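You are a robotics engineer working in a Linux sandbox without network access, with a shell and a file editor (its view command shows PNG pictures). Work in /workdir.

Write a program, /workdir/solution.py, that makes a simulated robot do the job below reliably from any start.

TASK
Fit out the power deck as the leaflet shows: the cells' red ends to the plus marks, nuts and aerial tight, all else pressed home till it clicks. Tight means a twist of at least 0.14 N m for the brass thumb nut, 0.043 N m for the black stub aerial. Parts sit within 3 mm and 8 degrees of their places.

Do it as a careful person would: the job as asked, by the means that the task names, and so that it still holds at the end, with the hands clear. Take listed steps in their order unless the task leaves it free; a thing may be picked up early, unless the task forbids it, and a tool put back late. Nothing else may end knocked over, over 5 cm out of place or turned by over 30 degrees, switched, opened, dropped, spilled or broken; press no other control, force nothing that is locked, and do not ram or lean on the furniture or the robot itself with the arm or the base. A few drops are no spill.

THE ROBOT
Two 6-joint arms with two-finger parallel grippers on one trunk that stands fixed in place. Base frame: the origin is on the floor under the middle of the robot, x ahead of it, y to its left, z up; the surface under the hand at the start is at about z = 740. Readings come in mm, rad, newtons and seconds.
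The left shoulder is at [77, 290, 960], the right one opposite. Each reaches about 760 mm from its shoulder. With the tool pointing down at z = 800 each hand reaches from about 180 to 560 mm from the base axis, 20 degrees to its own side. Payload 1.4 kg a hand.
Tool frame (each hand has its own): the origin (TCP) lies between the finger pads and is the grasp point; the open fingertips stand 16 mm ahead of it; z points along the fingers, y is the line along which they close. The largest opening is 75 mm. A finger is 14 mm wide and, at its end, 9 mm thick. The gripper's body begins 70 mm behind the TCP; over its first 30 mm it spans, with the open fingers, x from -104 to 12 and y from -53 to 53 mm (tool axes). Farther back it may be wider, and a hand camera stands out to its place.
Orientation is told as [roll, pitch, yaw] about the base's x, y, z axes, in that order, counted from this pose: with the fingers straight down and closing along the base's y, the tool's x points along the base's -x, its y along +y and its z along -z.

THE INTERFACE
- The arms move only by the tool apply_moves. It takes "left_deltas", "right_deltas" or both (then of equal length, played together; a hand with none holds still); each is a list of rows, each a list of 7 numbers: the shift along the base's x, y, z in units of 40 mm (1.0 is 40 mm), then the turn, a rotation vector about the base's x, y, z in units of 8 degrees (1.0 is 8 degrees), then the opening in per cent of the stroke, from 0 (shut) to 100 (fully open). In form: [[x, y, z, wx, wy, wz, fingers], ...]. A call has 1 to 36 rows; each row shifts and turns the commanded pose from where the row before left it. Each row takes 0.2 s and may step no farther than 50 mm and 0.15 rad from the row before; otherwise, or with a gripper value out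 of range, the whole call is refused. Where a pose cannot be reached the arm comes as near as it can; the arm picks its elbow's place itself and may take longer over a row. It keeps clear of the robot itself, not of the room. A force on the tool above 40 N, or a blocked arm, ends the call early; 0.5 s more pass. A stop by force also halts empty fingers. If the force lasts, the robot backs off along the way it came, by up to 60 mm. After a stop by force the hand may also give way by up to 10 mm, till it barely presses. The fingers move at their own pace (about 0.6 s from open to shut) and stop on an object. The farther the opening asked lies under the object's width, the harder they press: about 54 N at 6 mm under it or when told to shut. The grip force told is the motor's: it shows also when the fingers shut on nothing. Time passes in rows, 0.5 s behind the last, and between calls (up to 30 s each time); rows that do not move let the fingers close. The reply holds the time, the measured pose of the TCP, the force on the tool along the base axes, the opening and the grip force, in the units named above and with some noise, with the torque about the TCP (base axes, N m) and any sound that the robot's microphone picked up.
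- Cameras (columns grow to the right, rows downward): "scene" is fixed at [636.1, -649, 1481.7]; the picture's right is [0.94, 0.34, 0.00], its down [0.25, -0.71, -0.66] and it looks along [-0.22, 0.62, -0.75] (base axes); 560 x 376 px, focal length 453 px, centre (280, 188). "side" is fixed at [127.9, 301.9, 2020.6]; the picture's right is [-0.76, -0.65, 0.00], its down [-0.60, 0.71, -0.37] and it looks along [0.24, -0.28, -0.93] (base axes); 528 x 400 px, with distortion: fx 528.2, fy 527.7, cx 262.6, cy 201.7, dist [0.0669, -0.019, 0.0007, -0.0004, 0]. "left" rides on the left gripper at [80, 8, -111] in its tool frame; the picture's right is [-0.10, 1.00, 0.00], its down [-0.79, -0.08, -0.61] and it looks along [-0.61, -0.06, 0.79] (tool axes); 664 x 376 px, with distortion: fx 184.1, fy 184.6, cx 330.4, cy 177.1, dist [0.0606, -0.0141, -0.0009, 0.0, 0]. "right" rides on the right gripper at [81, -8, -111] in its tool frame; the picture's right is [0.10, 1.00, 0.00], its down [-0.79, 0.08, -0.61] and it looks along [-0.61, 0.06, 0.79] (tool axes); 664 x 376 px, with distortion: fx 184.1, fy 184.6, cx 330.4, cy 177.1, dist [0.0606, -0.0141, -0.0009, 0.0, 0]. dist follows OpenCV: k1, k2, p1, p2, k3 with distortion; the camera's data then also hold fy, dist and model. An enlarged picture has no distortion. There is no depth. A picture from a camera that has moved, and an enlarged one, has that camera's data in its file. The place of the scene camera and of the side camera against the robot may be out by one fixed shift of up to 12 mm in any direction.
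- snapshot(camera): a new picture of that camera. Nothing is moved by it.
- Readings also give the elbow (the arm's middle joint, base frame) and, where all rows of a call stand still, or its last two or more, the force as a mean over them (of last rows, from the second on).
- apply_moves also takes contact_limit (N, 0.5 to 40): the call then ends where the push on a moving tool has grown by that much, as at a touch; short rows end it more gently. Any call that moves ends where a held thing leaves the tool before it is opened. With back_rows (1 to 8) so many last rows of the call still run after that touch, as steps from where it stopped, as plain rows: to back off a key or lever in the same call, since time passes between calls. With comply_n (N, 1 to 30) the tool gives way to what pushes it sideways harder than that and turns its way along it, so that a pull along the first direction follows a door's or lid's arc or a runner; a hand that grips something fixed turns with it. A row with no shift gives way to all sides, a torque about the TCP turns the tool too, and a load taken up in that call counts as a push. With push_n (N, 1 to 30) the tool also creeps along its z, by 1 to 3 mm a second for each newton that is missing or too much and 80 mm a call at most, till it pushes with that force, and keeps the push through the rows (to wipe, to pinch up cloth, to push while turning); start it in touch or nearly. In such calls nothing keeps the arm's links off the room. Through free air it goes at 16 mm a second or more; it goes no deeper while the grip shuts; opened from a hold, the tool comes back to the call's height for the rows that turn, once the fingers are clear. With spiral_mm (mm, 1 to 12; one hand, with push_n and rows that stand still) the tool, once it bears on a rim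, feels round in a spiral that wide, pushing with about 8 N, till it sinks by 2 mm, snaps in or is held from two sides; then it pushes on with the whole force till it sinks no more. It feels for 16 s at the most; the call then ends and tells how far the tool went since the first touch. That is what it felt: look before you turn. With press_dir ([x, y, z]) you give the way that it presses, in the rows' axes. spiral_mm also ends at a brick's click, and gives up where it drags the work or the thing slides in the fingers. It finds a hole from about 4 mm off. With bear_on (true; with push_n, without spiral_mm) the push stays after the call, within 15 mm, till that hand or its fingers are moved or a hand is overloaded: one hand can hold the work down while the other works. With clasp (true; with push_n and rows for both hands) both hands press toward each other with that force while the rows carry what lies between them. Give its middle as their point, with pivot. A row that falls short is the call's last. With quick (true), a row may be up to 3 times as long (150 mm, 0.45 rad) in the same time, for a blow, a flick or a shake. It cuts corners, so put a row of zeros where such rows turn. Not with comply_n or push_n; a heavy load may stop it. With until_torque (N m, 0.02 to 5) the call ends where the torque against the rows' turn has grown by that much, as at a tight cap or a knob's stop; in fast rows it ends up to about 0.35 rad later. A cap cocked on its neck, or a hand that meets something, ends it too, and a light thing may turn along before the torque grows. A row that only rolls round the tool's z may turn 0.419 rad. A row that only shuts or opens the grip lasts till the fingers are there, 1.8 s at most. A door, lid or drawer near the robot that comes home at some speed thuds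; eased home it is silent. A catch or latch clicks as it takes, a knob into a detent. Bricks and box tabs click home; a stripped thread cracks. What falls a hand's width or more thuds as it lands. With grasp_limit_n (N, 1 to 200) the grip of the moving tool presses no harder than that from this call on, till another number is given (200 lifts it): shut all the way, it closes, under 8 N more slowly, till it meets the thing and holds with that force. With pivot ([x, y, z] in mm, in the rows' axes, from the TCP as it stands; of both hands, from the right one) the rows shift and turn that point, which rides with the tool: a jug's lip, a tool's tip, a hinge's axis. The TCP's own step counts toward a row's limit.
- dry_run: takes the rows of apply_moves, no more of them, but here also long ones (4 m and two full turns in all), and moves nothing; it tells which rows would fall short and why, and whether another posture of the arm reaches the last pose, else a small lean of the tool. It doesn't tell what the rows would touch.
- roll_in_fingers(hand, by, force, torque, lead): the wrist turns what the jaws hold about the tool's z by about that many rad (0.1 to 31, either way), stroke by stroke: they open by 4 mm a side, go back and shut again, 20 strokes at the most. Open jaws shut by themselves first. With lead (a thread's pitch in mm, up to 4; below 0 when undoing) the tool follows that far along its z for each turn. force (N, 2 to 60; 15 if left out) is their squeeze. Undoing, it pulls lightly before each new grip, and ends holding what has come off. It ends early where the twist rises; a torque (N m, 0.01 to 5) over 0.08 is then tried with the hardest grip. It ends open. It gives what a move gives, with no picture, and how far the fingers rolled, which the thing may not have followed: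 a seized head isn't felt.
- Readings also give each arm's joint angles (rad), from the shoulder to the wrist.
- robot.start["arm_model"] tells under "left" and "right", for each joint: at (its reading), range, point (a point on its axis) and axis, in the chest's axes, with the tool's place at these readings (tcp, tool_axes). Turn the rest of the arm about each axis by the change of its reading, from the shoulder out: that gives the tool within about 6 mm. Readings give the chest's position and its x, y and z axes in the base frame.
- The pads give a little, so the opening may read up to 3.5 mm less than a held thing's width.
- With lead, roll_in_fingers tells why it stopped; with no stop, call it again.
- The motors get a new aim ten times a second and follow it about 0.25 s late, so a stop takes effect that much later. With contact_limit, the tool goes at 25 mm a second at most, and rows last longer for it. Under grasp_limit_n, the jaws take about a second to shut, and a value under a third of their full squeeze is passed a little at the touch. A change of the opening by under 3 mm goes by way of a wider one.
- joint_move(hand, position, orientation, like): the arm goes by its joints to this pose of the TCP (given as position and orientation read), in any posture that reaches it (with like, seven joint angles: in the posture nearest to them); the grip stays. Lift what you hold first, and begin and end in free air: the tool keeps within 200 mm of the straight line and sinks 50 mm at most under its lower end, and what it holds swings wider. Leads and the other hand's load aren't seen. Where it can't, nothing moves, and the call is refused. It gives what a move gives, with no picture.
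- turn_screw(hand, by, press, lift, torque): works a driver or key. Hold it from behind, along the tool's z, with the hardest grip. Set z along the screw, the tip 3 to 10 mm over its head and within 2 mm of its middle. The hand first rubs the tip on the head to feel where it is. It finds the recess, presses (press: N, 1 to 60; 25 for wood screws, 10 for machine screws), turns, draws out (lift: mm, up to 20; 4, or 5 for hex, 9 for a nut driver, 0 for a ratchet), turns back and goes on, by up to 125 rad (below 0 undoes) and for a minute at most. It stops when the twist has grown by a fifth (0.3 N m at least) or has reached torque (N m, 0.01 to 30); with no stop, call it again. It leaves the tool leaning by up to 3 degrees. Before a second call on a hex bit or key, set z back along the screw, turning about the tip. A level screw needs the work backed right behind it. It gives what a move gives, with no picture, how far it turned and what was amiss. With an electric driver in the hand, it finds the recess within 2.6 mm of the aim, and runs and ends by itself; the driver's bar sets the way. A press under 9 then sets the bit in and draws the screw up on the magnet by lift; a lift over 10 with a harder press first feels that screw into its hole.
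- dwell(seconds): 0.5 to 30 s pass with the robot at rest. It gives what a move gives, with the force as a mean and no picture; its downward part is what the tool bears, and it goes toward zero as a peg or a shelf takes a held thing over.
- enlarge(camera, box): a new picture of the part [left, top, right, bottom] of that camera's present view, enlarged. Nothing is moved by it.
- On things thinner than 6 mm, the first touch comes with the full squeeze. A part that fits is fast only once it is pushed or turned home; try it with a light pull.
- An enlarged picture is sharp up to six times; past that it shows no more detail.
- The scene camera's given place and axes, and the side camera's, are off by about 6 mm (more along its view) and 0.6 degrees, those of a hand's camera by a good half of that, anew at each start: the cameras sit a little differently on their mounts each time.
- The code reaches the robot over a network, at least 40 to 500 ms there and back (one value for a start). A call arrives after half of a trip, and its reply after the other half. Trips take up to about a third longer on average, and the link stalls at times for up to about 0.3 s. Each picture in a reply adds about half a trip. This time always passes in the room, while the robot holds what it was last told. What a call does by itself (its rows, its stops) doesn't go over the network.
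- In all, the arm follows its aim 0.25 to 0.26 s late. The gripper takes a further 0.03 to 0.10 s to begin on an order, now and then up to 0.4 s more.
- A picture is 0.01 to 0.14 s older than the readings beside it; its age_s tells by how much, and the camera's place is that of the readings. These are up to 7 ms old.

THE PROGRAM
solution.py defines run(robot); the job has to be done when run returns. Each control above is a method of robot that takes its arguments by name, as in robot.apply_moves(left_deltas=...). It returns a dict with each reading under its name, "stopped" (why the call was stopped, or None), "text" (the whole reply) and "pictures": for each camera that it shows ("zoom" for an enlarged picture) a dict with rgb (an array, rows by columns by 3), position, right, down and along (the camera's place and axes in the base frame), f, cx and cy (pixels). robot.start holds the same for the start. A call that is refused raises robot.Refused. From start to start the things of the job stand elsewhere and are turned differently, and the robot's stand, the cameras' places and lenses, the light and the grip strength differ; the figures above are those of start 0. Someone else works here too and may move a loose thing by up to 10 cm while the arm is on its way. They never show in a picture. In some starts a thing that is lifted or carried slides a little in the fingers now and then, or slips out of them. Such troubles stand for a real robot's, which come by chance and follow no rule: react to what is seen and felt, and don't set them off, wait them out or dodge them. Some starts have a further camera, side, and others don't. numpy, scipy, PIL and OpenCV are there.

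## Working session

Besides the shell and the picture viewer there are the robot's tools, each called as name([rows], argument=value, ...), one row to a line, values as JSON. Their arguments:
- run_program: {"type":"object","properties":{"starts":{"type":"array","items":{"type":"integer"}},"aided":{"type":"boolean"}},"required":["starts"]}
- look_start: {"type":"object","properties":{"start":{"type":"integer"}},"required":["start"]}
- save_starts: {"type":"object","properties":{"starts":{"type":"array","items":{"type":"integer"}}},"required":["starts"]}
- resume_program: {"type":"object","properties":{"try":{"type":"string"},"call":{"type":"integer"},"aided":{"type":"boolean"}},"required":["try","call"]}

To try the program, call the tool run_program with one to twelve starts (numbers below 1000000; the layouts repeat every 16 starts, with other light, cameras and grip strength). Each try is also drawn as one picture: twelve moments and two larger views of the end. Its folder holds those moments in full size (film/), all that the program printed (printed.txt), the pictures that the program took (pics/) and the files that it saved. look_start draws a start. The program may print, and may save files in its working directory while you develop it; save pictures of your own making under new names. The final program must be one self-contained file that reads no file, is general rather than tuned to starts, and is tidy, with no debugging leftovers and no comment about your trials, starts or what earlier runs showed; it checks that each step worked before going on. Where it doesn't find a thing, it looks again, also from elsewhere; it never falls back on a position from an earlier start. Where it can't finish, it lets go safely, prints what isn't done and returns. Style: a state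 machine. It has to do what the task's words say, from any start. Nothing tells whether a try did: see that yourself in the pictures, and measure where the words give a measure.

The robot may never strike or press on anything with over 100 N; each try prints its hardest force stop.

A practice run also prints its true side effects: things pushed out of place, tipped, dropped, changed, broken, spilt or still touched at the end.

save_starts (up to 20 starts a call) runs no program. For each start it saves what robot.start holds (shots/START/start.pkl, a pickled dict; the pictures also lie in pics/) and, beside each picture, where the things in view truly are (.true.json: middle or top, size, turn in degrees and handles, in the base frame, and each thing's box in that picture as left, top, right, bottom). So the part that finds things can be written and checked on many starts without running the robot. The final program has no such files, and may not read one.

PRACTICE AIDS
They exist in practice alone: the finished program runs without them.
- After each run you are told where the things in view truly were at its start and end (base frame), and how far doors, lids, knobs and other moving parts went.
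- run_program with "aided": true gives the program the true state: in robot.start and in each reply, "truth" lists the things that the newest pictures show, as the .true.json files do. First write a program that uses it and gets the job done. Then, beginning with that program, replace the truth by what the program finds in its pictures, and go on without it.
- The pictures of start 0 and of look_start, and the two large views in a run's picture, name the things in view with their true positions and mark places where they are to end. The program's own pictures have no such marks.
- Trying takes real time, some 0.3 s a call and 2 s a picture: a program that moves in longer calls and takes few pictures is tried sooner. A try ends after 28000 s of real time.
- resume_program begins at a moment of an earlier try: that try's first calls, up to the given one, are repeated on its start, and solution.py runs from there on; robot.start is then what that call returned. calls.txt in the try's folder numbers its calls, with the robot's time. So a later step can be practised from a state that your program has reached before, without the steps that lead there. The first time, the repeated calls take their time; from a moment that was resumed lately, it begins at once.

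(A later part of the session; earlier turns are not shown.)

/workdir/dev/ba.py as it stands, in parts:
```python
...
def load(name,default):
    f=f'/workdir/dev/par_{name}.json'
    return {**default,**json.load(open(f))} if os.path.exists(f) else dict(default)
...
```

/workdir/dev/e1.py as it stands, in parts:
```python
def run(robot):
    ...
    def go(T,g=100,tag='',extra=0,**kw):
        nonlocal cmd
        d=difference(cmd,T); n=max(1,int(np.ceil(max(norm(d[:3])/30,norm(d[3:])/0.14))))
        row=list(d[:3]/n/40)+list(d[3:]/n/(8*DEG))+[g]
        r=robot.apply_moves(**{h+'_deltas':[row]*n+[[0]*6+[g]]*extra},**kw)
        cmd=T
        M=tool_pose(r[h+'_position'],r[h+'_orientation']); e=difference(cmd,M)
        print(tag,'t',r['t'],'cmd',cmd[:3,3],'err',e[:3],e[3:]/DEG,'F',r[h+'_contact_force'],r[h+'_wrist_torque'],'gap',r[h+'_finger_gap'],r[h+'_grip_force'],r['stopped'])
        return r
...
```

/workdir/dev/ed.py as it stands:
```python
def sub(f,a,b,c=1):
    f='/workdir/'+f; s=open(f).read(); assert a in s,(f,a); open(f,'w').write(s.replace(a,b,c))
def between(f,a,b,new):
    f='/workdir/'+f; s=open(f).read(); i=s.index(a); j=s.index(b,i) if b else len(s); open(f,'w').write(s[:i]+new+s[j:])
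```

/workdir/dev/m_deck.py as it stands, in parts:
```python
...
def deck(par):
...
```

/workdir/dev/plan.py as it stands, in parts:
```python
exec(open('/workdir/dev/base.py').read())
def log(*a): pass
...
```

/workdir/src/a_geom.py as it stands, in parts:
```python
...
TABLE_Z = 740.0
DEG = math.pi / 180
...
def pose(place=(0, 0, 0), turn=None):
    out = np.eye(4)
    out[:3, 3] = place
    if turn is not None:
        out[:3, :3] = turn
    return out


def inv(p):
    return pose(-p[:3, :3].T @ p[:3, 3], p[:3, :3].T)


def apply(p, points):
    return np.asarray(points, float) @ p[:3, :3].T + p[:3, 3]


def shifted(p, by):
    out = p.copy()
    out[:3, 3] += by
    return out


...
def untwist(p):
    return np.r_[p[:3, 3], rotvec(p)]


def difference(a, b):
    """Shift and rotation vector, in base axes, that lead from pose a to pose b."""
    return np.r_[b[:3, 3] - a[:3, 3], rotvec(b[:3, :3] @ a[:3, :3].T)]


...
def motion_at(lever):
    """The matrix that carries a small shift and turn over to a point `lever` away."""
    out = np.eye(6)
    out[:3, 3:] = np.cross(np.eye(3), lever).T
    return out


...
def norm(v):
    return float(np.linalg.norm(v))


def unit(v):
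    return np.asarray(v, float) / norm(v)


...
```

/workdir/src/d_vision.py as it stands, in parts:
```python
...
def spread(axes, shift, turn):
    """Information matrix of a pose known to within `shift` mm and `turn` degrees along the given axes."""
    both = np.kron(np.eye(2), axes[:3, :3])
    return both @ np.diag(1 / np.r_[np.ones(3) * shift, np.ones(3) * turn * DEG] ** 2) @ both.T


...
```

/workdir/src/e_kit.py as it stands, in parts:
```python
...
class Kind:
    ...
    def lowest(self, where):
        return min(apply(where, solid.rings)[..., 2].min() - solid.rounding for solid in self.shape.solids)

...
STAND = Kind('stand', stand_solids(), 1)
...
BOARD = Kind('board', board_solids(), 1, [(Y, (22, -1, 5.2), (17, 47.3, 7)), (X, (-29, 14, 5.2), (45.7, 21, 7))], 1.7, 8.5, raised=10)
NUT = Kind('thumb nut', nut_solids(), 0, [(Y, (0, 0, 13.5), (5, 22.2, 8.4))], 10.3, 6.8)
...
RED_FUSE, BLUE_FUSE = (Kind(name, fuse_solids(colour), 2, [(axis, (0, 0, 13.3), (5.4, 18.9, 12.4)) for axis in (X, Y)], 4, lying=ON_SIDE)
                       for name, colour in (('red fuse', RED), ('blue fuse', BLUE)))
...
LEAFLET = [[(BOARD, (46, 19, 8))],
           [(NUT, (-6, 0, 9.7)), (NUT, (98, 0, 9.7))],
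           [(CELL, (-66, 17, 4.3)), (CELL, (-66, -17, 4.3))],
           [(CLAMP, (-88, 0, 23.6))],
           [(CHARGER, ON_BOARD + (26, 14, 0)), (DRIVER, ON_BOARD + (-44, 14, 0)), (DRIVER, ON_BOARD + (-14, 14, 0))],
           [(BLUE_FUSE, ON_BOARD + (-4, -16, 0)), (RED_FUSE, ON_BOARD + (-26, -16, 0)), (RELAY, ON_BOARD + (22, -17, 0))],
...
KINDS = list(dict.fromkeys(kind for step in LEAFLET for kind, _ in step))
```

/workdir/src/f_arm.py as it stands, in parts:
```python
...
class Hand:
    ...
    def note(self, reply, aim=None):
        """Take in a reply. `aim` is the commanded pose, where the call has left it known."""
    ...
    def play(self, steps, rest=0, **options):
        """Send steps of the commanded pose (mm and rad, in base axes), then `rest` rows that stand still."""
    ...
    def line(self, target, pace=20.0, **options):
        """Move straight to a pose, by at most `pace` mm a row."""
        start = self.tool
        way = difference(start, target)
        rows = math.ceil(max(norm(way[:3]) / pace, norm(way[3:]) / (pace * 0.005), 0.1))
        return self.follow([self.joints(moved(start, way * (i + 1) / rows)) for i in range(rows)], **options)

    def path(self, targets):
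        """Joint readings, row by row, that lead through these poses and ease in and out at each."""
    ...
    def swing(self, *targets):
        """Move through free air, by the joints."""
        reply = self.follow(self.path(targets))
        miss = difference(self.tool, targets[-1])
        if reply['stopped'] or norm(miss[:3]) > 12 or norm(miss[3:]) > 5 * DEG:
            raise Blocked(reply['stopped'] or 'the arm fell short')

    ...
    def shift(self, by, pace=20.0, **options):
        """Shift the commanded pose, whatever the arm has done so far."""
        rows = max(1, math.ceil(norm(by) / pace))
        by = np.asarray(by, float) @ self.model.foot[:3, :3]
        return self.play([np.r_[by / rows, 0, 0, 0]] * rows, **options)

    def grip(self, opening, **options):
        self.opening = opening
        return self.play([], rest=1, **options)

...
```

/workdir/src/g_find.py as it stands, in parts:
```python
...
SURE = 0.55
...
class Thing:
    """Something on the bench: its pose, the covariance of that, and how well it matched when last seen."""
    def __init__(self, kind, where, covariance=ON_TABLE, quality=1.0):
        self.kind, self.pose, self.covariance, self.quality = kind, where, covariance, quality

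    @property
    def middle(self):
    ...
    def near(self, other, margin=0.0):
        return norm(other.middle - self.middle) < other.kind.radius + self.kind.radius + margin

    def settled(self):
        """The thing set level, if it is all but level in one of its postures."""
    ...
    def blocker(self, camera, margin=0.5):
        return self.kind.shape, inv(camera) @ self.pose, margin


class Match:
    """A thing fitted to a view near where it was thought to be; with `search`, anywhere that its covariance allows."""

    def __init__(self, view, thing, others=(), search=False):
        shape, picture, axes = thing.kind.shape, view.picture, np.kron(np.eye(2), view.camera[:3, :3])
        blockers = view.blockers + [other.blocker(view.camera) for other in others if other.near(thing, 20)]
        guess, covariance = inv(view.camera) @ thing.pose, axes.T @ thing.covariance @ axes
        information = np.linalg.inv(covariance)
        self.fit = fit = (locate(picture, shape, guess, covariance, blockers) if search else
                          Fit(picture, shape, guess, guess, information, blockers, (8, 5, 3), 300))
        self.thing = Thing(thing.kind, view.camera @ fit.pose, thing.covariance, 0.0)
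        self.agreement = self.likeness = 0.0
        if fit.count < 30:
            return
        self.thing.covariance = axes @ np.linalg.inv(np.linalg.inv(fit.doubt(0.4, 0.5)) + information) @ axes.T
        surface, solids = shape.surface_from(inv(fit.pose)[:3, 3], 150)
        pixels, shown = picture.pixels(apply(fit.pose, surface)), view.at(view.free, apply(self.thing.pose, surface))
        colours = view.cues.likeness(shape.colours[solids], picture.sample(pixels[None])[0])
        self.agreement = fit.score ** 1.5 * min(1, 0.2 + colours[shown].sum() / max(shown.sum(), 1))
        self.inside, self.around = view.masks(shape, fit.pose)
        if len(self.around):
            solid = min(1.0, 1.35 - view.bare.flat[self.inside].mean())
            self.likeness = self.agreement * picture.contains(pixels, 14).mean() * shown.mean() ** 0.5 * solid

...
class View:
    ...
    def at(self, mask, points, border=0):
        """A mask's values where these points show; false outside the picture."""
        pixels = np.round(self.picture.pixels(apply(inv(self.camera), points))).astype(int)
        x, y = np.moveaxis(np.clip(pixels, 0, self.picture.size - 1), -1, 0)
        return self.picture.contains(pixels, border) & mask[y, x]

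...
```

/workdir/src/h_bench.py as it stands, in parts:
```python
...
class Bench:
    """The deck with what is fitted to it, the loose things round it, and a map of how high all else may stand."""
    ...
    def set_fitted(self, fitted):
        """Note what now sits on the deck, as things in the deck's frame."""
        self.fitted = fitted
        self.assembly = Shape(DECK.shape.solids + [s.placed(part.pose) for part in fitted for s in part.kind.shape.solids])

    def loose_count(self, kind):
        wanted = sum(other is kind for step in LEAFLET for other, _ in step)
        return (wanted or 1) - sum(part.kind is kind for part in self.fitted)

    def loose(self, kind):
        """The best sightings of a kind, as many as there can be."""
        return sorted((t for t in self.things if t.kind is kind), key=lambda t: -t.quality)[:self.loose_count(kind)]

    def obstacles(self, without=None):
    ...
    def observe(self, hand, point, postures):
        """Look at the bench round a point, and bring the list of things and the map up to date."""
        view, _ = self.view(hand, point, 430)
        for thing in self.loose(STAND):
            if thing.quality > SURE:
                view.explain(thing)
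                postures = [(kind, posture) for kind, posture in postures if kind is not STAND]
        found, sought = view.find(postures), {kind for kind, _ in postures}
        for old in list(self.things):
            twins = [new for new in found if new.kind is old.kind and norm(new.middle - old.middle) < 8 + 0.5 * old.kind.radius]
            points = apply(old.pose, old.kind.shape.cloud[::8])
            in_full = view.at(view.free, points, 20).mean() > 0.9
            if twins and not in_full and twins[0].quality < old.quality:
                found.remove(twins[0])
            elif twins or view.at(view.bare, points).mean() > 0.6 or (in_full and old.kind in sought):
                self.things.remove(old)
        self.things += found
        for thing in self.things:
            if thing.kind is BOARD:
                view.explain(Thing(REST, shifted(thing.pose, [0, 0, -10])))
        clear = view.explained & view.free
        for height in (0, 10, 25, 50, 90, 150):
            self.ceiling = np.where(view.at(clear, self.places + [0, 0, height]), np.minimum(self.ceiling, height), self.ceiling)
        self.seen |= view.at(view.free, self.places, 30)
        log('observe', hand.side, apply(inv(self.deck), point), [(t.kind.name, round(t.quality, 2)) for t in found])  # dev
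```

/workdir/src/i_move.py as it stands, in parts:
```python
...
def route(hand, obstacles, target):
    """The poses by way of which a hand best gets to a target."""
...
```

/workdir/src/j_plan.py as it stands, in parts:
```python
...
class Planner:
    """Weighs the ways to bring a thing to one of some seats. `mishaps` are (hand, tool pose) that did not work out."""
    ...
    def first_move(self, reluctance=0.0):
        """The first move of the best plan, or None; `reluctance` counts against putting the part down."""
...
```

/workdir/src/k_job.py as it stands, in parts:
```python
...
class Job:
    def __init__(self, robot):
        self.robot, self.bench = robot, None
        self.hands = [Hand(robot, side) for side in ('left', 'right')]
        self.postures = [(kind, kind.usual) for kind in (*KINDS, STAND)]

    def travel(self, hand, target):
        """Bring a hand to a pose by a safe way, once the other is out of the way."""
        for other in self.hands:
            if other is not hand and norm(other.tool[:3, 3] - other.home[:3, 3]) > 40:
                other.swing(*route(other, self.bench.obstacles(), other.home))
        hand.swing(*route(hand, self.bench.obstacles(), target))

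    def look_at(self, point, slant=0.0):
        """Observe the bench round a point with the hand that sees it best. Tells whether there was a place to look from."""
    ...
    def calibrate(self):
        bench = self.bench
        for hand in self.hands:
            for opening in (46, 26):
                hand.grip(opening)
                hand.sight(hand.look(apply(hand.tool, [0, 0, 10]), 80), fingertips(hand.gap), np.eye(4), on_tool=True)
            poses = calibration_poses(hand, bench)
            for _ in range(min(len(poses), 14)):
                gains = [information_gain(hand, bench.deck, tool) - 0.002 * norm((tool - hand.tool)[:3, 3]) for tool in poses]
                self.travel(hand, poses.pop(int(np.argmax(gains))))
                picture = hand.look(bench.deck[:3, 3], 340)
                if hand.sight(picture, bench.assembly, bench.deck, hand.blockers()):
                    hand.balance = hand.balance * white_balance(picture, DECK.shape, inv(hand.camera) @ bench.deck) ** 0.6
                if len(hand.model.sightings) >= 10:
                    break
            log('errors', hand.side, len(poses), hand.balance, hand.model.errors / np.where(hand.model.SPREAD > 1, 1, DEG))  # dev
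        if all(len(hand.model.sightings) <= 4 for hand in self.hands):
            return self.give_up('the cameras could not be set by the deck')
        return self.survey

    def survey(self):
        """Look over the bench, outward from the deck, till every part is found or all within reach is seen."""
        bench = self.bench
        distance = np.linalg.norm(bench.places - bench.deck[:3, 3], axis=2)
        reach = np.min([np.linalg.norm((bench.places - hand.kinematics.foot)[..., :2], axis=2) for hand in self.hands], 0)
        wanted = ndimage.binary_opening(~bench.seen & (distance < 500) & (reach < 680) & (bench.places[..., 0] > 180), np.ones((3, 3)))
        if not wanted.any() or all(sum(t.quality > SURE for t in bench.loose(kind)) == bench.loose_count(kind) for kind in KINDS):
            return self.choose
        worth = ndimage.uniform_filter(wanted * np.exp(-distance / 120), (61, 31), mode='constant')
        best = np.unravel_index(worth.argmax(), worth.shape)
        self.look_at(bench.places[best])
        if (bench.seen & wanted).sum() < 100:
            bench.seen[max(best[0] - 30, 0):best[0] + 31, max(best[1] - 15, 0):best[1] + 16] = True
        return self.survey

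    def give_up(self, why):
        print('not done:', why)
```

```bash
cd /workdir
python3 - <<'E'
import sys; sys.path.insert(0,'/workdir/dev')
from ed import *
sub('src/f_arm.py','''    def grip(self, opening''','''    def settle(self, target, within=0.5):
        """Move straight to a pose, and make up for what the joints' friction leaves undone."""
        self.line(target, pace=10)
        for _ in range(3):
            miss = difference(self.tool, target)
            if norm(miss[:2]) < within and abs(miss[2]) < 2 * within:
                break
            self.shift(0.6 * miss[:3])

    def advance(self, target, limit):
        """Move straight to a pose, or till the tool meets something. Tells whether it met something."""
        way = unit(target[:3, 3] - self.tool[:3, 3])
        for _ in range(5):
            before = self.tool[:3, 3]
            if not self.line(target, pace=4, contact_limit=limit)['stopped']:
                return False
            if (self.tool[:3, 3] - before) @ way < 0.8:
                break
        return True

    def grip(self, opening''')
sub('src/h_bench.py',"self.seen |= view.at(view.free, self.places, 30)","self.seen |= view.at(view.free, self.places, 30) | view.at(clear, self.places)")
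sub('src/h_bench.py',"round(t.quality, 2))","round(float(t.quality), 2))")
sub('src/h_bench.py','''        self.things += found
''','''        for thing in found:
            thing.examined = norm(thing.middle - point) < 30
        self.things += found
''')
sub('src/g_find.py',"where, covariance, quality\n","where, covariance, quality\n        self.examined = False\n")
sub('src/g_find.py',"""        blockers = view.blockers + [other.blocker(view.camera) for other in others if other.near(thing, 20)]
""","""        blockers = view.blockers + list(blockers)
""")
sub('src/g_find.py',"thing, others=(), search","thing, blockers=(), search")
between('src/k_job.py','    def survey(self):',None,'''    def survey(self):
        """Look over the bench, outward from where it was last, till what is sought is found."""
        bench = self.bench
        missing = [kind for kind in self.sought if sum(t.quality > SURE for t in bench.loose(kind)) < self.sought[kind]]
        if not missing:
            return self.choose
        for thing in (t for kind in missing for t in bench.loose(kind) if t.quality <= SURE and not t.examined):
            thing.examined = True
            self.look_at(thing.middle)
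            return self.survey
        distance = np.linalg.norm(bench.places - bench.deck[:3, 3], axis=2)
        reach = np.min([np.linalg.norm((bench.places - hand.kinematics.foot)[..., :2], axis=2) for hand in self.hands], 0)
        wanted = ndimage.binary_opening(~bench.seen & (distance < 500) & (reach < 680) & (bench.places[..., 0] > 180), np.ones((3, 3)))
        if not wanted.any():
            return self.choose
        worth = wanted * np.exp(-np.linalg.norm(bench.places - self.focus, axis=2) / 120)
        worth = ndimage.gaussian_filter(worth, (16, 8), mode='constant')
        best = np.unravel_index(worth.argmax(), worth.shape)
        self.look_at(bench.places[best], self.slant)
        if (bench.seen & wanted).sum() < 100:
            bench.seen[max(best[0] - 25, 0):best[0] + 26, max(best[1] - 15, 0):best[1] + 16] = True
        return self.survey

    def search(self):
        """Start a new survey for a part that is not where it was thought to be, each time from another side."""
        self.searches += 1
        if self.searches > 4:
            return self.give_up(f'the {self.kind.name} was not found')
        self.sought, self.slant = {self.kind: 1}, (0.0, 0.6, -0.6, 0.0)[self.searches - 1]
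        self.bench.seen[:] = False
        return self.survey

    # ----- states that fit one part -----

    def missing(self):
        """The leaflet's steps, without what is done."""
        done = [(part.kind, tuple(part.pose[:3, 3])) for part in self.bench.fitted] if self.bench else []
        steps = [[(kind, seat) for kind, seat in step if (kind, tuple(seat)) not in done] for step in LEAFLET]
        return [step for step in steps if step]

    def choose(self):
        steps = self.missing()
        if not steps:
            return self.finish
        self.kind = steps[0][0][0]
        self.seats = [seat for kind, seat in steps[0] if kind is self.kind]
        things = self.bench.loose(self.kind)
        if not things:
            return self.search
        self.focus = things[0].middle
        self.look_at(self.focus, self.slant)
        things = [t for t in self.bench.loose(self.kind) if t.quality > (SURE if self.searches < 2 else 0.4)]
        if not things:
            return self.search
        self.thing = min(things, key=lambda thing: norm(thing.middle - self.focus))
        self.thing.pose = self.thing.settled().pose
        return self.plan

    def plan(self):
        self.tries += 1
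        if self.tries > 12:
            return self.give_up(f'the {self.kind.name} would not go in')
        hands = [hand for hand in self.hands if len(hand.model.sightings) > 4]
        self.move = Planner(self.bench, hands, self.thing, self.seats, self.mishaps).first_move(2.0 * self.stagings)
        if self.move is None:
            return self.give_up(f'the {self.kind.name} is out of reach')
        m = self.move; log('plan', self.kind.name, m.hand.side, 'tilt', m.grasp.tilt / DEG, 'cost', m.cost, 'seat', m.seat, 'spare', m.grasp.spare, 'width', m.grasp.width, untwist(inv(m.grasp.tool))[:3])  # dev
        return self.approach

    def approach(self):
        """Bring the open fingers near the part and measure it from there."""
        bench, move, hand, thing = self.bench, self.move, self.move.hand, self.thing
        hand.opening = move.grasp.opening
        self.travel(hand, move.start @ move.grasp.tool @ pose([0, 0, -36]))
        view, _ = bench.view(hand, thing.middle, 70 + 2 * thing.kind.radius)
        others = [other.blocker(view.camera) for other in bench.things if other is not thing and other.near(thing, 20)]
        match = Match(view, Thing(thing.kind, move.start), others, search=True)
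        log('close', match.agreement, match.fit.score, difference(move.start, match.thing.pose) / [1, 1, 1, DEG, DEG, DEG], 'lowest', thing.kind.lowest(match.thing.pose) - TABLE_Z)  # dev
        if match.agreement < 0.35:
            self.mishaps.append((hand, move.start @ move.grasp.tool))
            return self.choose
        thing.pose = move.start = match.thing.settled().pose
        return self.pick

    def pick(self):
        move, hand, grasp = self.move, self.move.hand, self.move.grasp
        target = move.start @ grasp.tool
        hand.settle(target @ pose([0, 0, -16]), within=0.8)
        hand.advance(target, 6)
        short = apply(inv(hand.tool), target[:3, 3])
        if short[2] < 3:
            hand.grip(0)
        log('pick', 'short', short, 'gap', hand.gap, hand.force)  # dev
        if not grasp.width - 4.5 < hand.gap < grasp.width + 2:
            self.mishaps.append((hand, target))
            hand.grip(grasp.opening)
            hand.line(target @ pose([0, 0, -36]))
            return self.choose
        hand.held = Thing(self.kind, inv(grasp.held))
        self.bench.things.remove(self.thing)
        hand.shift([0, 0, 30], pace=10)
        return self.carry

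    def carry(self):
        move, hand = self.move, self.move.hand
        rise = 14 + (self.kind.entry if move.seat is not None else 4)
        self.travel(hand, shifted(move.goal, [0, 0, rise]) @ inv(hand.held.pose))
        return self.align if move.seat is not None else self.put_down

    def measure_held(self, hand, point, doubt):
        """Measure the held part between the fingers, and the hand against the deck. Tells whether the part showed."""
        bench, tool = self.bench, hand.tool
        view, sighted = bench.view(hand, point, 75 + 1.2 * self.kind.radius, deck_hides=False)
        tool = hand.tool
        covariance = np.linalg.inv(spread(tool, [doubt, 0.4, doubt], [1, 3 * doubt, 1]))
        lever = motion_at((tool @ hand.held.pose)[:3, 3] - apply(tool, [0, 0, 10]))
        match = Match(view, Thing(self.kind, tool @ hand.held.pose, lever @ covariance @ lever.T), search=True)
        log('held', match.agreement, match.fit.score, difference(hand.held.pose, inv(tool) @ match.thing.pose) / [1, 1, 1, DEG, DEG, DEG], hand.gap)  # dev
        if match.agreement > 0.3:
            hand.held.pose = inv(tool) @ match.thing.pose
        return match.agreement > 0.3

    def put_down(self):
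        move, hand = self.move, self.move.hand
        self.measure_held(hand, apply(hand.tool @ hand.held.pose, self.kind.middle), 2)
        hand.advance(shifted(move.goal, [0, 0, -4]) @ inv(hand.held.pose), 4)
        thing = Thing(self.kind, hand.tool @ hand.held.pose)
        log('down', self.kind.lowest(thing.pose) - TABLE_Z)  # dev
        hand.held = None
        hand.grip(move.grasp.width + 2 * RELEASE_PLAY + 2)
        hand.shift([0, 0, 35], pace=10)
        self.bench.things.append(thing)
        self.stagings += 1
        return self.choose

    def align(self):
        """Bring the part squarely over its seat, by what the camera shows of both."""
        move, hand = self.move, self.move.hand
        above = shifted(move.goal, [0, 0, self.kind.entry + 3.5])
        for doubt in (2, 1, 1, 1):
            self.measure_held(hand, apply(above, self.kind.middle * [1, 1, 0.5]), doubt)
            miss = difference(hand.tool @ hand.held.pose, above)
            log('align', miss / [1, 1, 1, DEG, DEG, DEG])  # dev
            if norm(miss[:2]) < 0.5 and abs(miss[2]) < 2.5 and norm(miss[3:]) < min(2 * DEG, 0.5 / self.kind.radius):
                break
            hand.settle(above @ inv(hand.held.pose), within=0.3)
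        return self.insert

    def offset(self):
        """How far the held part is from its goal."""
        hand = self.move.hand
        return difference(self.move.goal, hand.tool @ hand.held.pose)

    def seated(self):
        self.bench.set_fitted(self.bench.fitted + [Thing(self.kind, inv(self.bench.deck) @ self.move.goal)])
        self.bench.fitted[-1].pose[:3, 3] = self.move.seat
        self.tries = self.stagings = self.searches = 0
        self.slant, self.mishaps = 0.0, []
        return self.choose

    def finish(self):
        for hand in self.hands:
            hand.swing(*route(hand, self.bench.obstacles(), hand.home))

    def give_up(self, why):
        print('not done:', why)
''')
sub('src/k_job.py','''(*KINDS, STAND)]
''','''(*KINDS, STAND)]
        self.kind = self.thing = self.move = self.focus = self.sought = None
        self.tries = self.stagings = self.searches = 0
        self.slant, self.seats, self.mishaps = 0.0, [], []
''')
sub('src/k_job.py',"""        return self.survey

    def survey""","""        self.focus, self.sought = bench.deck[:3, 3], {kind: bench.loose_count(kind) for kind in KINDS}
        return self.survey

    def survey""")
E
cat > dev/x_run.py <<'E'
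# dev driver: logs states, keeps a pickled job for resume_program
import io as _io, os as _os, zlib as _zlib, base64 as _b64
class _P(_pickle.Pickler):
    def persistent_id(s, o):
        if isinstance(o, Logged): return ('robot',)
        if isinstance(o, Kind): return ('kind', o.name)
        if isinstance(o, Shape): return ('shape',)
        if isinstance(o, Posture): return ('none',)
        if isinstance(o, type) and o.__module__ == __name__: return ('class', o.__name__)
        if isinstance(o, np.ndarray) and o.dtype == np.uint8 and o.ndim == 3: return ('zeros', o.shape)
    def reducer_override(s, o):
        return NotImplemented
def _dump(job, state):
    b = _io.BytesIO(); places = job.bench.places; job.bench.places = None
    _P(b).dump((job, state.__name__)); job.bench.places = places
    with open('states.pkl', 'ab') as f: _pickle.dump((_R[0].n - 1, state.__name__, getattr(job.kind, 'name', None), _zlib.compress(b.getvalue())), f)
def _load(robot, blob):
    kinds = {k.name: k for k in globals().values() if isinstance(k, Kind)}
    class U(_pickle.Unpickler):
        def persistent_load(s, p):
            return robot if p[0] == 'robot' else kinds[p[1]] if p[0] == 'kind' else globals()[p[1]] if p[0] == 'class' else np.zeros(p[1], np.uint8) if p[0] == 'zeros' else None
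    job, name = U(_io.BytesIO(_zlib.decompress(blob))).load()
    job.bench.places = Bench(job.bench.deck).places; job.bench.set_fitted(job.bench.fitted)
    fresh = Job.__new__(Job); fresh.__dict__.update(_fresh(robot, job)); fresh.__dict__.update({k: v for k, v in job.__dict__.items() if k != 'postures'})
    return fresh, name
def _fresh(robot, job):
    global Hand
    H = Hand; Hand = lambda r, s: None
    try: return Job(robot).__dict__
    finally: Hand = H
RESUME = None
def _begin(robot):
    if RESUME is None:
        job = Job(robot); return job, job.find_deck
    job, name = _load(robot, _b64.b64decode(RESUME)); return job, getattr(job, name)
def run(robot):
    job, state = _begin(robot)
    while state:
        if job.bench and state.__name__ not in ('survey',): _dump(job, state)
        if state.__name__ == 'choose': log('== choose  t', max(h.reply['t'] for h in job.hands))
        state = job.step(state) if hasattr(job, 'step') else state()
E
cat > dev/t2.py <<'E'
def said(r): return [l for l in r['text'].split('\n') if not l.startswith(('left_','right_','chest','t:'))]
def insert(self):
    move,hand,K=self.move,self.move.hand,self.kind
    def rep(tag,r=None):
        o=self.offset(); log('  ',tag,o[:3]@self.bench.deck[:3,:3],o[3:]/DEG,'F',hand.force,'gap',hand.gap,said(hand.reply))
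    met=hand.advance(shifted(move.goal,[0,0,-1])@inv(hand.held.pose),5); rep('advance %s'%met)
    if K.fold:
        for F in ((4,8) if K is BOARD else (6,12,20,30)):
            r=hand.play([],rest=6,push_n=F,press_dir=[0,0,-1]); rep('push %d'%F)
            if 'click' in r['text']: break
    else:
        r=hand.play([],rest=4,push_n=3); rep('push')
        for k in range(4):
            r=self.robot.roll_in_fingers(hand=hand.side,by=12,lead=0.8,torque=0.17 if K is NUT else 0.055); hand.note(r); rep('roll'); log(r[hand.side+'_wrist_torque'])
            if r['stopped']: break
    hand.opening=move.grasp.width+5; hand.grip(hand.opening); hand.held=None
    hand.shift([0,0,32],pace=8)
    view,_=self.bench.view(hand,apply(move.goal,K.middle),75+1.2*K.radius,deck_hides=False)
    m=Match(view,Thing(K,move.goal,np.linalg.inv(spread(np.eye(4),[1,1,3],2))),[(self.bench.assembly,inv(view.camera)@self.bench.deck,-0.3)],search=True)
    o=difference(move.goal,m.thing.pose); log('  result',K.name,m.agreement,o[:3]@self.bench.deck[:3,:3],o[3:]/DEG)
    return self.seated
Job.insert=insert
LEAFLET[5]=LEAFLET[5][2:]; KINDS.remove(RED_FUSE); KINDS.remove(BLUE_FUSE); KINDS+=[RED_FUSE,BLUE_FUSE]
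E
dev/mk.sh dev/x_run.py dev/t2.py dev/wrap.py
```

```text
1953 solution.py
```

run_program(starts=[24,17])

```text
start 24: the program ran to its end; ended at 417 s after 126 calls; force stops 0; side effects: none; picture: runs/016_start24/film.png
truly, at the start (base frame, mm): green main board middle [486.0, 244.0, 755.0], turned -93.0 degrees; brass thumb nut middle [574.0, 181.0, 749.0], turned -65.0 degrees; brass thumb nut middle [384.0, 241.0, 749.0], turned -169.0 degrees; teal round cell middle [286.0, 48.0, 749.0], turned 77.0 degrees; teal round cell middle [515.0, -71.0, 749.0], turned -67.0 degrees; orange cell clamp middle [529.0, -261.0, 745.0], turned 79.0 degrees; finned motor driver middle [529.0, -171.0, 750.0], turned 112.0 degrees; finned motor driver middle [338.0, -157.0, 750.0], turned -96.0 degrees; green charger module middle [490.0, 143.0, 748.0], turned -45.0 degrees; red fuse middle [310.0, 245.0, 743.0], turned -137.0 degrees; blue fuse middle [285.0, -17.0, 743.0], turned -158.0 degrees; black relay middle [382.0, -211.0, 752.0], turned 91.0 degrees; grey radio receiver middle [626.0, 75.0, 750.0], turned -93.0 degrees; black stub aerial middle [448.0, -215.0, 771.0], turned -170.0 degrees; yellow arming link middle [461.0, -122.0, 756.0], turned 86.0 degrees; pickup rear right wheel middle [352.0, -494.0, 766.0], turned to 0.0 degrees (shut 0.0, open 360.0)
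truly, at the end (base frame, mm): green main board middle [350.0, 239.0, 756.0], turned -50.0 degrees; brass thumb nut middle [574.0, 181.0, 749.0], turned -65.0 degrees; brass thumb nut middle [382.0, 237.0, 750.0], turned -174.0 degrees; teal round cell middle [286.0, 48.0, 749.0], turned 77.0 degrees; teal round cell middle [515.0, -71.0, 749.0], turned -67.0 degrees; orange cell clamp middle [529.0, -261.0, 745.0], turned 79.0 degrees; finned motor driver middle [529.0, -171.0, 750.0], turned 112.0 degrees; finned motor driver middle [338.0, -157.0, 750.0], turned -96.0 degrees; green charger module middle [490.0, 143.0, 748.0], turned -45.0 degrees; red fuse middle [304.0, 241.0, 743.0], turned -122.0 degrees; blue fuse middle [285.0, -17.0, 743.0], turned -158.0 degrees; black relay middle [382.0, -211.0, 752.0], turned 91.0 degrees; grey radio receiver middle [626.0, 75.0, 750.0], turned -93.0 degrees; black stub aerial middle [448.0, -215.0, 771.0], turned -170.0 degrees; yellow arming link middle [461.0, -122.0, 756.0], turned 86.0 degrees; board rest middle [486.0, 244.0, 745.0], turned -93.0 degrees
truly, parts that move: pickup rear right wheel turns from 0 (shut) to 360 (open) degrees: 0 at the start, 0 to 0 on the way, 0 at the end
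CRASH Blocked('stopped in row 4 (left hand): the held thing left the tool; the commanded pose is now the m

start 17: the program ran to its end; ended at 679 s after 214 calls; force stops 0; side effects: none; picture: runs/016_start17/film.png
truly, at the start (base frame, mm): green main board middle [544.0, 176.0, 755.0], turned -102.0 degrees; brass thumb nut middle [454.0, 242.0, 749.0], turned 72.0 degrees; brass thumb nut middle [465.0, 160.0, 749.0], turned -177.0 degrees; teal round cell middle [500.0, -106.0, 749.0], turned -164.0 degrees; teal round cell middle [569.0, 36.0, 757.0], turned -97.0 degrees; orange cell clamp middle [468.0, -219.0, 745.0], turned -65.0 degrees; finned motor driver middle [353.0, -177.0, 750.0], turned 135.0 degrees; finned motor driver middle [306.0, -110.0, 750.0], turned 84.0 degrees; green charger module middle [519.0, -278.0, 748.0], turned -168.0 degrees; red fuse middle [276.0, -68.0, 743.0], turned 78.0 degrees; blue fuse middle [555.0, -229.0, 743.0], turned 15.0 degrees; black relay middle [286.0, 23.0, 752.0], turned 64.0 degrees; grey radio receiver middle [284.0, 133.0, 750.0], turned 62.0 degrees; black stub aerial middle [596.0, -137.0, 771.0], turned 145.0 degrees; yellow arming link middle [586.0, -91.0, 756.0], turned 125.0 degrees; pickup rear right wheel middle [352.0, -494.0, 766.0], turned to 0.0 degrees (shut 0.0, open 360.0)
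truly, at the end (base frame, mm): green main board middle [380.0, 239.0, 758.0], turned -90.0 degrees; brass thumb nut middle [361.0, 291.0, 768.0], turned -13.0 degrees; brass thumb nut middle [373.0, -62.0, 753.0], turned 58.0 degrees; teal round cell middle [397.0, 108.0, 753.0], turned -90.0 degrees; teal round cell middle [569.0, 36.0, 757.0], turned -97.0 degrees; orange cell clamp middle [468.0, -219.0, 745.0], turned -65.0 degrees; finned motor driver middle [353.0, -177.0, 750.0], turned 135.0 degrees; finned motor driver middle [306.0, -110.0, 750.0], turned 84.0 degrees; green charger module middle [519.0, -278.0, 748.0], turned -168.0 degrees; red fuse middle [276.0, -68.0, 743.0], turned 78.0 degrees; blue fuse middle [555.0, -229.0, 743.0], turned 15.0 degrees; black relay middle [286.0, 23.0, 752.0], turned 64.0 degrees; grey radio receiver middle [284.0, 133.0, 750.0], turned 62.0 degrees; black stub aerial middle [596.0, -137.0, 771.0], turned 145.0 degrees; yellow arming link middle [586.0, -91.0, 756.0], turned 125.0 degrees; grey cell stand middle [548.0, 10.0, 746.0], turned -97.0 degrees
truly, parts that move: pickup rear right wheel turns from 0 (shut) to 360 (open) degrees: 0 at the start, 0 to 0 on the way, 0 at the end
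not done: the cell is out of reach
```

```bash
cd /workdir && f(){ sed -n '/== choose/,$p' runs/$1/dbg.txt | grep -v "route.*\[0\]" | cut -c1-${2:-220}; }; f 016_start24 | head -30; echo; f 016_start17 | head -60
```

```text
72 == choose  t 251.9
74 sight left score 0.73 1134 [0.02 0.61 0.11] [ 0.01 -0.13  0.05]
74 observe left [-204.11  106.06    7.09] [('charger', 0.99), ('thumb nut', 0.89), ('board', 0.7), ('relay', 0.33)]
74 plan board left tilt 0.0 cost 0.49 seat (46, 19, 8) spare 1.0 width 47.3 [20.5  1.  18.7]
76 sight left score 0.00 0 [0. 0. 0.] [0. 0. 0.]
76 close 0.71 0.92 [ 0.74 -0.14 -0.4   0.21 -0.21 -0.02] lowest 9.59
80 pick short [ 1.03 -0.97 -0.45] gap 46.2 [-1.4  0.1  0.7]
81 route left [34, 0]
83 sight left score 0.69 697 [-0.69 -0.07  0.02] [ 0.2   0.04 -0.06]
83 held 0.59 0.91 [ 1.45 -0.1  -0.3   0.09 -0.03 -0.52] 46.2
83 align [ -1.83  -0.03 -12.18   0.36  -0.08  -0.27]
88 sight left score 0.70 645 [1.29 0.56 0.58] [-0.14 -0.02  0.08]
88 held 0.65 0.92 [-0.03  0.01  0.09 -0.12 -0.    0.02] 46.2
88 align [ 0.43 -0.22  0.48  0.21  0.11  0.22]
90    advance True [-1.5  -2.39  8.62] [ 0.04  0.04 -0.17] F [ 2.2 -0.5  2.3] gap 46.2 ["left joints allow a turn about the tool's z of: [1.222, -2.967]", "stopped in row 2 (left hand): the force on the tool changed by a
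91    push 4 [-0.69 -1.74  7.73] [-0.07 -0.14 -0.17] F [ 2.7 -2.   4. ] gap 46.2 ["left joints allow a turn about the tool's z of: [1.222, -2.967]"]
92    push 8 [-0.54 -1.59  7.41] [-0.04 -0.06 -0.23] F [-0.2  0.6  7.9] gap 46.2 ["left joints allow a turn about the tool's z of: [1.222, -2.967]"]
95 sight left score 0.73 1024 [ 0.33 -0.28  2.67] [-0.06  0.06 -0.13]
95   result board 0.07 [ 4.05 -6.6   2.6 ] [ 2.98 -0.13 -6.18]
95 == choose  t 301.1
97 sight left score 0.62 1505 [ 1.4   0.64 -0.49] [-0.07  0.16 -0.23]
97 observe left [-202.04    2.64    1.69] []
97 plan thumb nut left tilt 0.0 cost 0.37 seat (98, 0, 9.7) spare 1.7 width 22.2 [ 0.  0. 28.]
99 sight left score 0.00 0 [0. 0. 0.] [0. 0. 0.]
99 close 0.05 0.32 [  6.12 -13.28   3.5    0.74   1.68  -0.1 ] lowest 4.17
99 == choose  t 319.4
101 sight left score 0.00 0 [0. 0. 0.] [0. 0. 0.]
101 observe left [-141.06  193.13    1.89] []
103 sight left score 0.00 0 [0. 0. 0.] [0. 0. 0.]
103 observe left [-140.  195.   -8.] []

59 == choose  t 204.8
62 sight left score 0.97 195 [ 0.03 -0.46 -0.42] [-0.07  0.02  0.05]
62 observe left [-135.96  164.12    6.65] [('thumb nut', 0.89), ('cell', 0.84), ('board', 0.68), ('relay', 0.37)]
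62 plan board left tilt 0.0 cost 0.49 seat (46, 19, 8) spare 1.0 width 47.3 [20.5  1.  18.7]
64 sight left score 0.60 305 [ 0.04 -0.05 -0.39] [ 0.06  0.   -0.05]
64 close 0.69 0.91 [ 1.46 -0.49 -0.53 -0.02  0.11  0.06] lowest 8.89
68 pick short [-0.33  0.25  0.4 ] gap 46.4 [0.8 0.  1.1]
69 route left [22, 0]
71 sight left score 0.52 685 [-0.71 -0.6  -0.4 ] [ 0.27 -0.08 -0.43]
71 held 0.61 0.89 [-0.14 -0.02  0.42  0.06 -0.48 -0.15] 46.4
71 align [ -1.54   0.14 -13.07   0.85   0.31   0.01]
73 sight left score 0.61 670 [-0.84  0.84  0.02] [ 0.1   0.12 -0.17]
73 held 0.63 0.9 [ 0.1   0.06 -0.2  -0.2   0.08 -0.03] 46.4
73 align [-0.07  0.1   0.06  0.07 -0.01  0.11]
75    advance True [ 0.15 -0.33  9.08] [ 0.24  0.29 -0.22] F [-1.5  2.9  0.4] gap 46.4 ["left joints allow a turn about the tool's z of: [1.222, -2.793]", "stopped in row 2 (left hand): the force on the tool changed by a
76    push 4 [-0.07 -0.37  8.57] [ 0.1   0.14 -0.11] F [ 1.7 -1.4  4.4] gap 46.4 ["left joints allow a turn about the tool's z of: [1.222, -2.793]"]
77    push 8 [-0.48  0.18  7.88] [ 0.11  0.14 -0.22] F [ 2.4 -2.8  9.1] gap 46.4 ["left joints allow a turn about the tool's z of: [1.222, -2.793]"]
80 sight left score 0.85 953 [ 1.71  0.85 -0.93] [-0.24  0.16  0.12]
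80   result board 0.66 [-0.21  1.08  0.51] [-0.45  0.04 -0.45]
80 == choose  t 254.2
82 sight left score 0.81 1532 [ 1.58  0.71 -0.09] [-0.2   0.04 -0.03]
82 observe left [-201.31   73.99    0.46] [('thumb nut', 0.87), ('thumb nut', 0.87)]
82 plan thumb nut left tilt 0.0 cost 0.4 seat (-6, 0, 9.7) spare 1.7 width 22.2 [ 0.  0. 28.]
84 sight left score 0.00 0 [0. 0. 0.] [0. 0. 0.]
84 close 0.78 0.9 [ 0.3  -0.87  0.11  0.27 -0.19  5.89] lowest -0.29
88 pick short [-0.07  0.07 -0.01] gap 20.4 [ 0.   0.3 -0.3]
89 route left [45, 0]
91 sight left score 0.73 689 [0.61 0.65 0.04] [ 0.1  -0.18 -0.09]
91 held 0.5 0.84 [ 1.52  0.03  0.71 -0.08  4.41  0.  ] 20.4
91 align [  1.01  -1.12 -11.38  -3.75  -2.43   0.14]
96 sight left score 0.78 597 [0.59 0.52 0.26] [-0.01 -0.08 -0.17]
96 held 0.63 0.89 [-0.95  0.03  0.39 -0.05 -3.23 -0.  ] 20.4
96 align [-0.12  0.52  1.13  2.65  1.76 -0.32]
101 sight left score 0.78 580 [-0.13  0.51  0.56] [ 0.05 -0.19 -0.15]
101 held 0.63 0.9 [-0.2  -0.04  0.26  0.07 -0.26 -0.02] 20.4
101 align [-0.31  0.3   0.13  0.53  0.08 -0.11]
103    advance True [0.62 0.49 4.72] [-0.31  0.09  0.  ] F [-2.   1.5 -1. ] gap 20.4 ["left joints allow a turn about the tool's z of: [1.745, -2.443]", "stopped in row 2 (left hand): the force on the tool changed by as 
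104    push [0.52 0.4  4.32] [-0.31  0.09  0.  ] F [ 1.8 -0.7  3.9] gap 20.4 ["left joints allow a turn about the tool's z of: [1.745, -2.443]"]
105    roll [ -2.52  -2.58 -11.72] [ 0.57  0.3  57.2 ] F [ 0.4  0.2 -1.2] gap 68.0 ['fingers rolled: 9.791', 'strokes: 5', 'stopped: the grip shut on nothing']
105 [-0.02, -0.03, -0.02]
108 sight left score 0.16 1349 [-2.55 -0.1  -0.26] [-0.02 -0.07  0.07]
108   result thumb nut 0.03 [0.87 1.   5.92] [-0.04  0.72 -0.09]
108 == choose  t 416.1
110 sight left score 0.15 1467 [-0.06  0.67 -0.14] [-0.02 -0.03  0.07]
110 observe left [-120.15   85.92    0.34] [('relay', 0.41)]
112 sight left score 0.13 1464 [-0.59  0.47 -0.09] [ 0.01 -0.05  0.18]
112 observe left [-120.   85.   -8.] []
114 sight left score 0.26 1508 [-0.18 -0.31 -0.91] [ 0.09  0.06 -0.1 ]
114 observe left [-100.  -10.   -8.] [('relay', 0.97), ('relay', 0.37)]
116 sight left score 0.19 1430 [-0.19  0.51 -1.39] [ 0.03 -0.09 -0.02]
116 observe left [-50.  10.  -8.] [('relay', 0.98)]
118 sight left score 0.16 1427 [ 0.66  0.04 -1.71] [-0.08  0.    0.01]
118 observe left [-50.  10.  -8.] [('relay', 0.98), ('relay', 0.35)]
120 sight left score 0.00 0 [0. 0. 0.] [0. 0. 0.]
120 observe left [-45. 250.  -8.] [('cell', 0.37)]
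122 sight left score 0.16 1339 [-0.45  1.03 -0.09] [ 0.04  0.07 -0.02]
122 observe left [-245.  -75.   -8.] [('receiver', 0.8)]
124 sight left score 0.00 0 [0. 0. 0.] [0. 0. 0.]
124 observe left [-355.  115.   -8.] []
127 sight right score 0.14 1404 [-1.37  0.53 -0.66] [ 0.05 -0.11  0.02]
```

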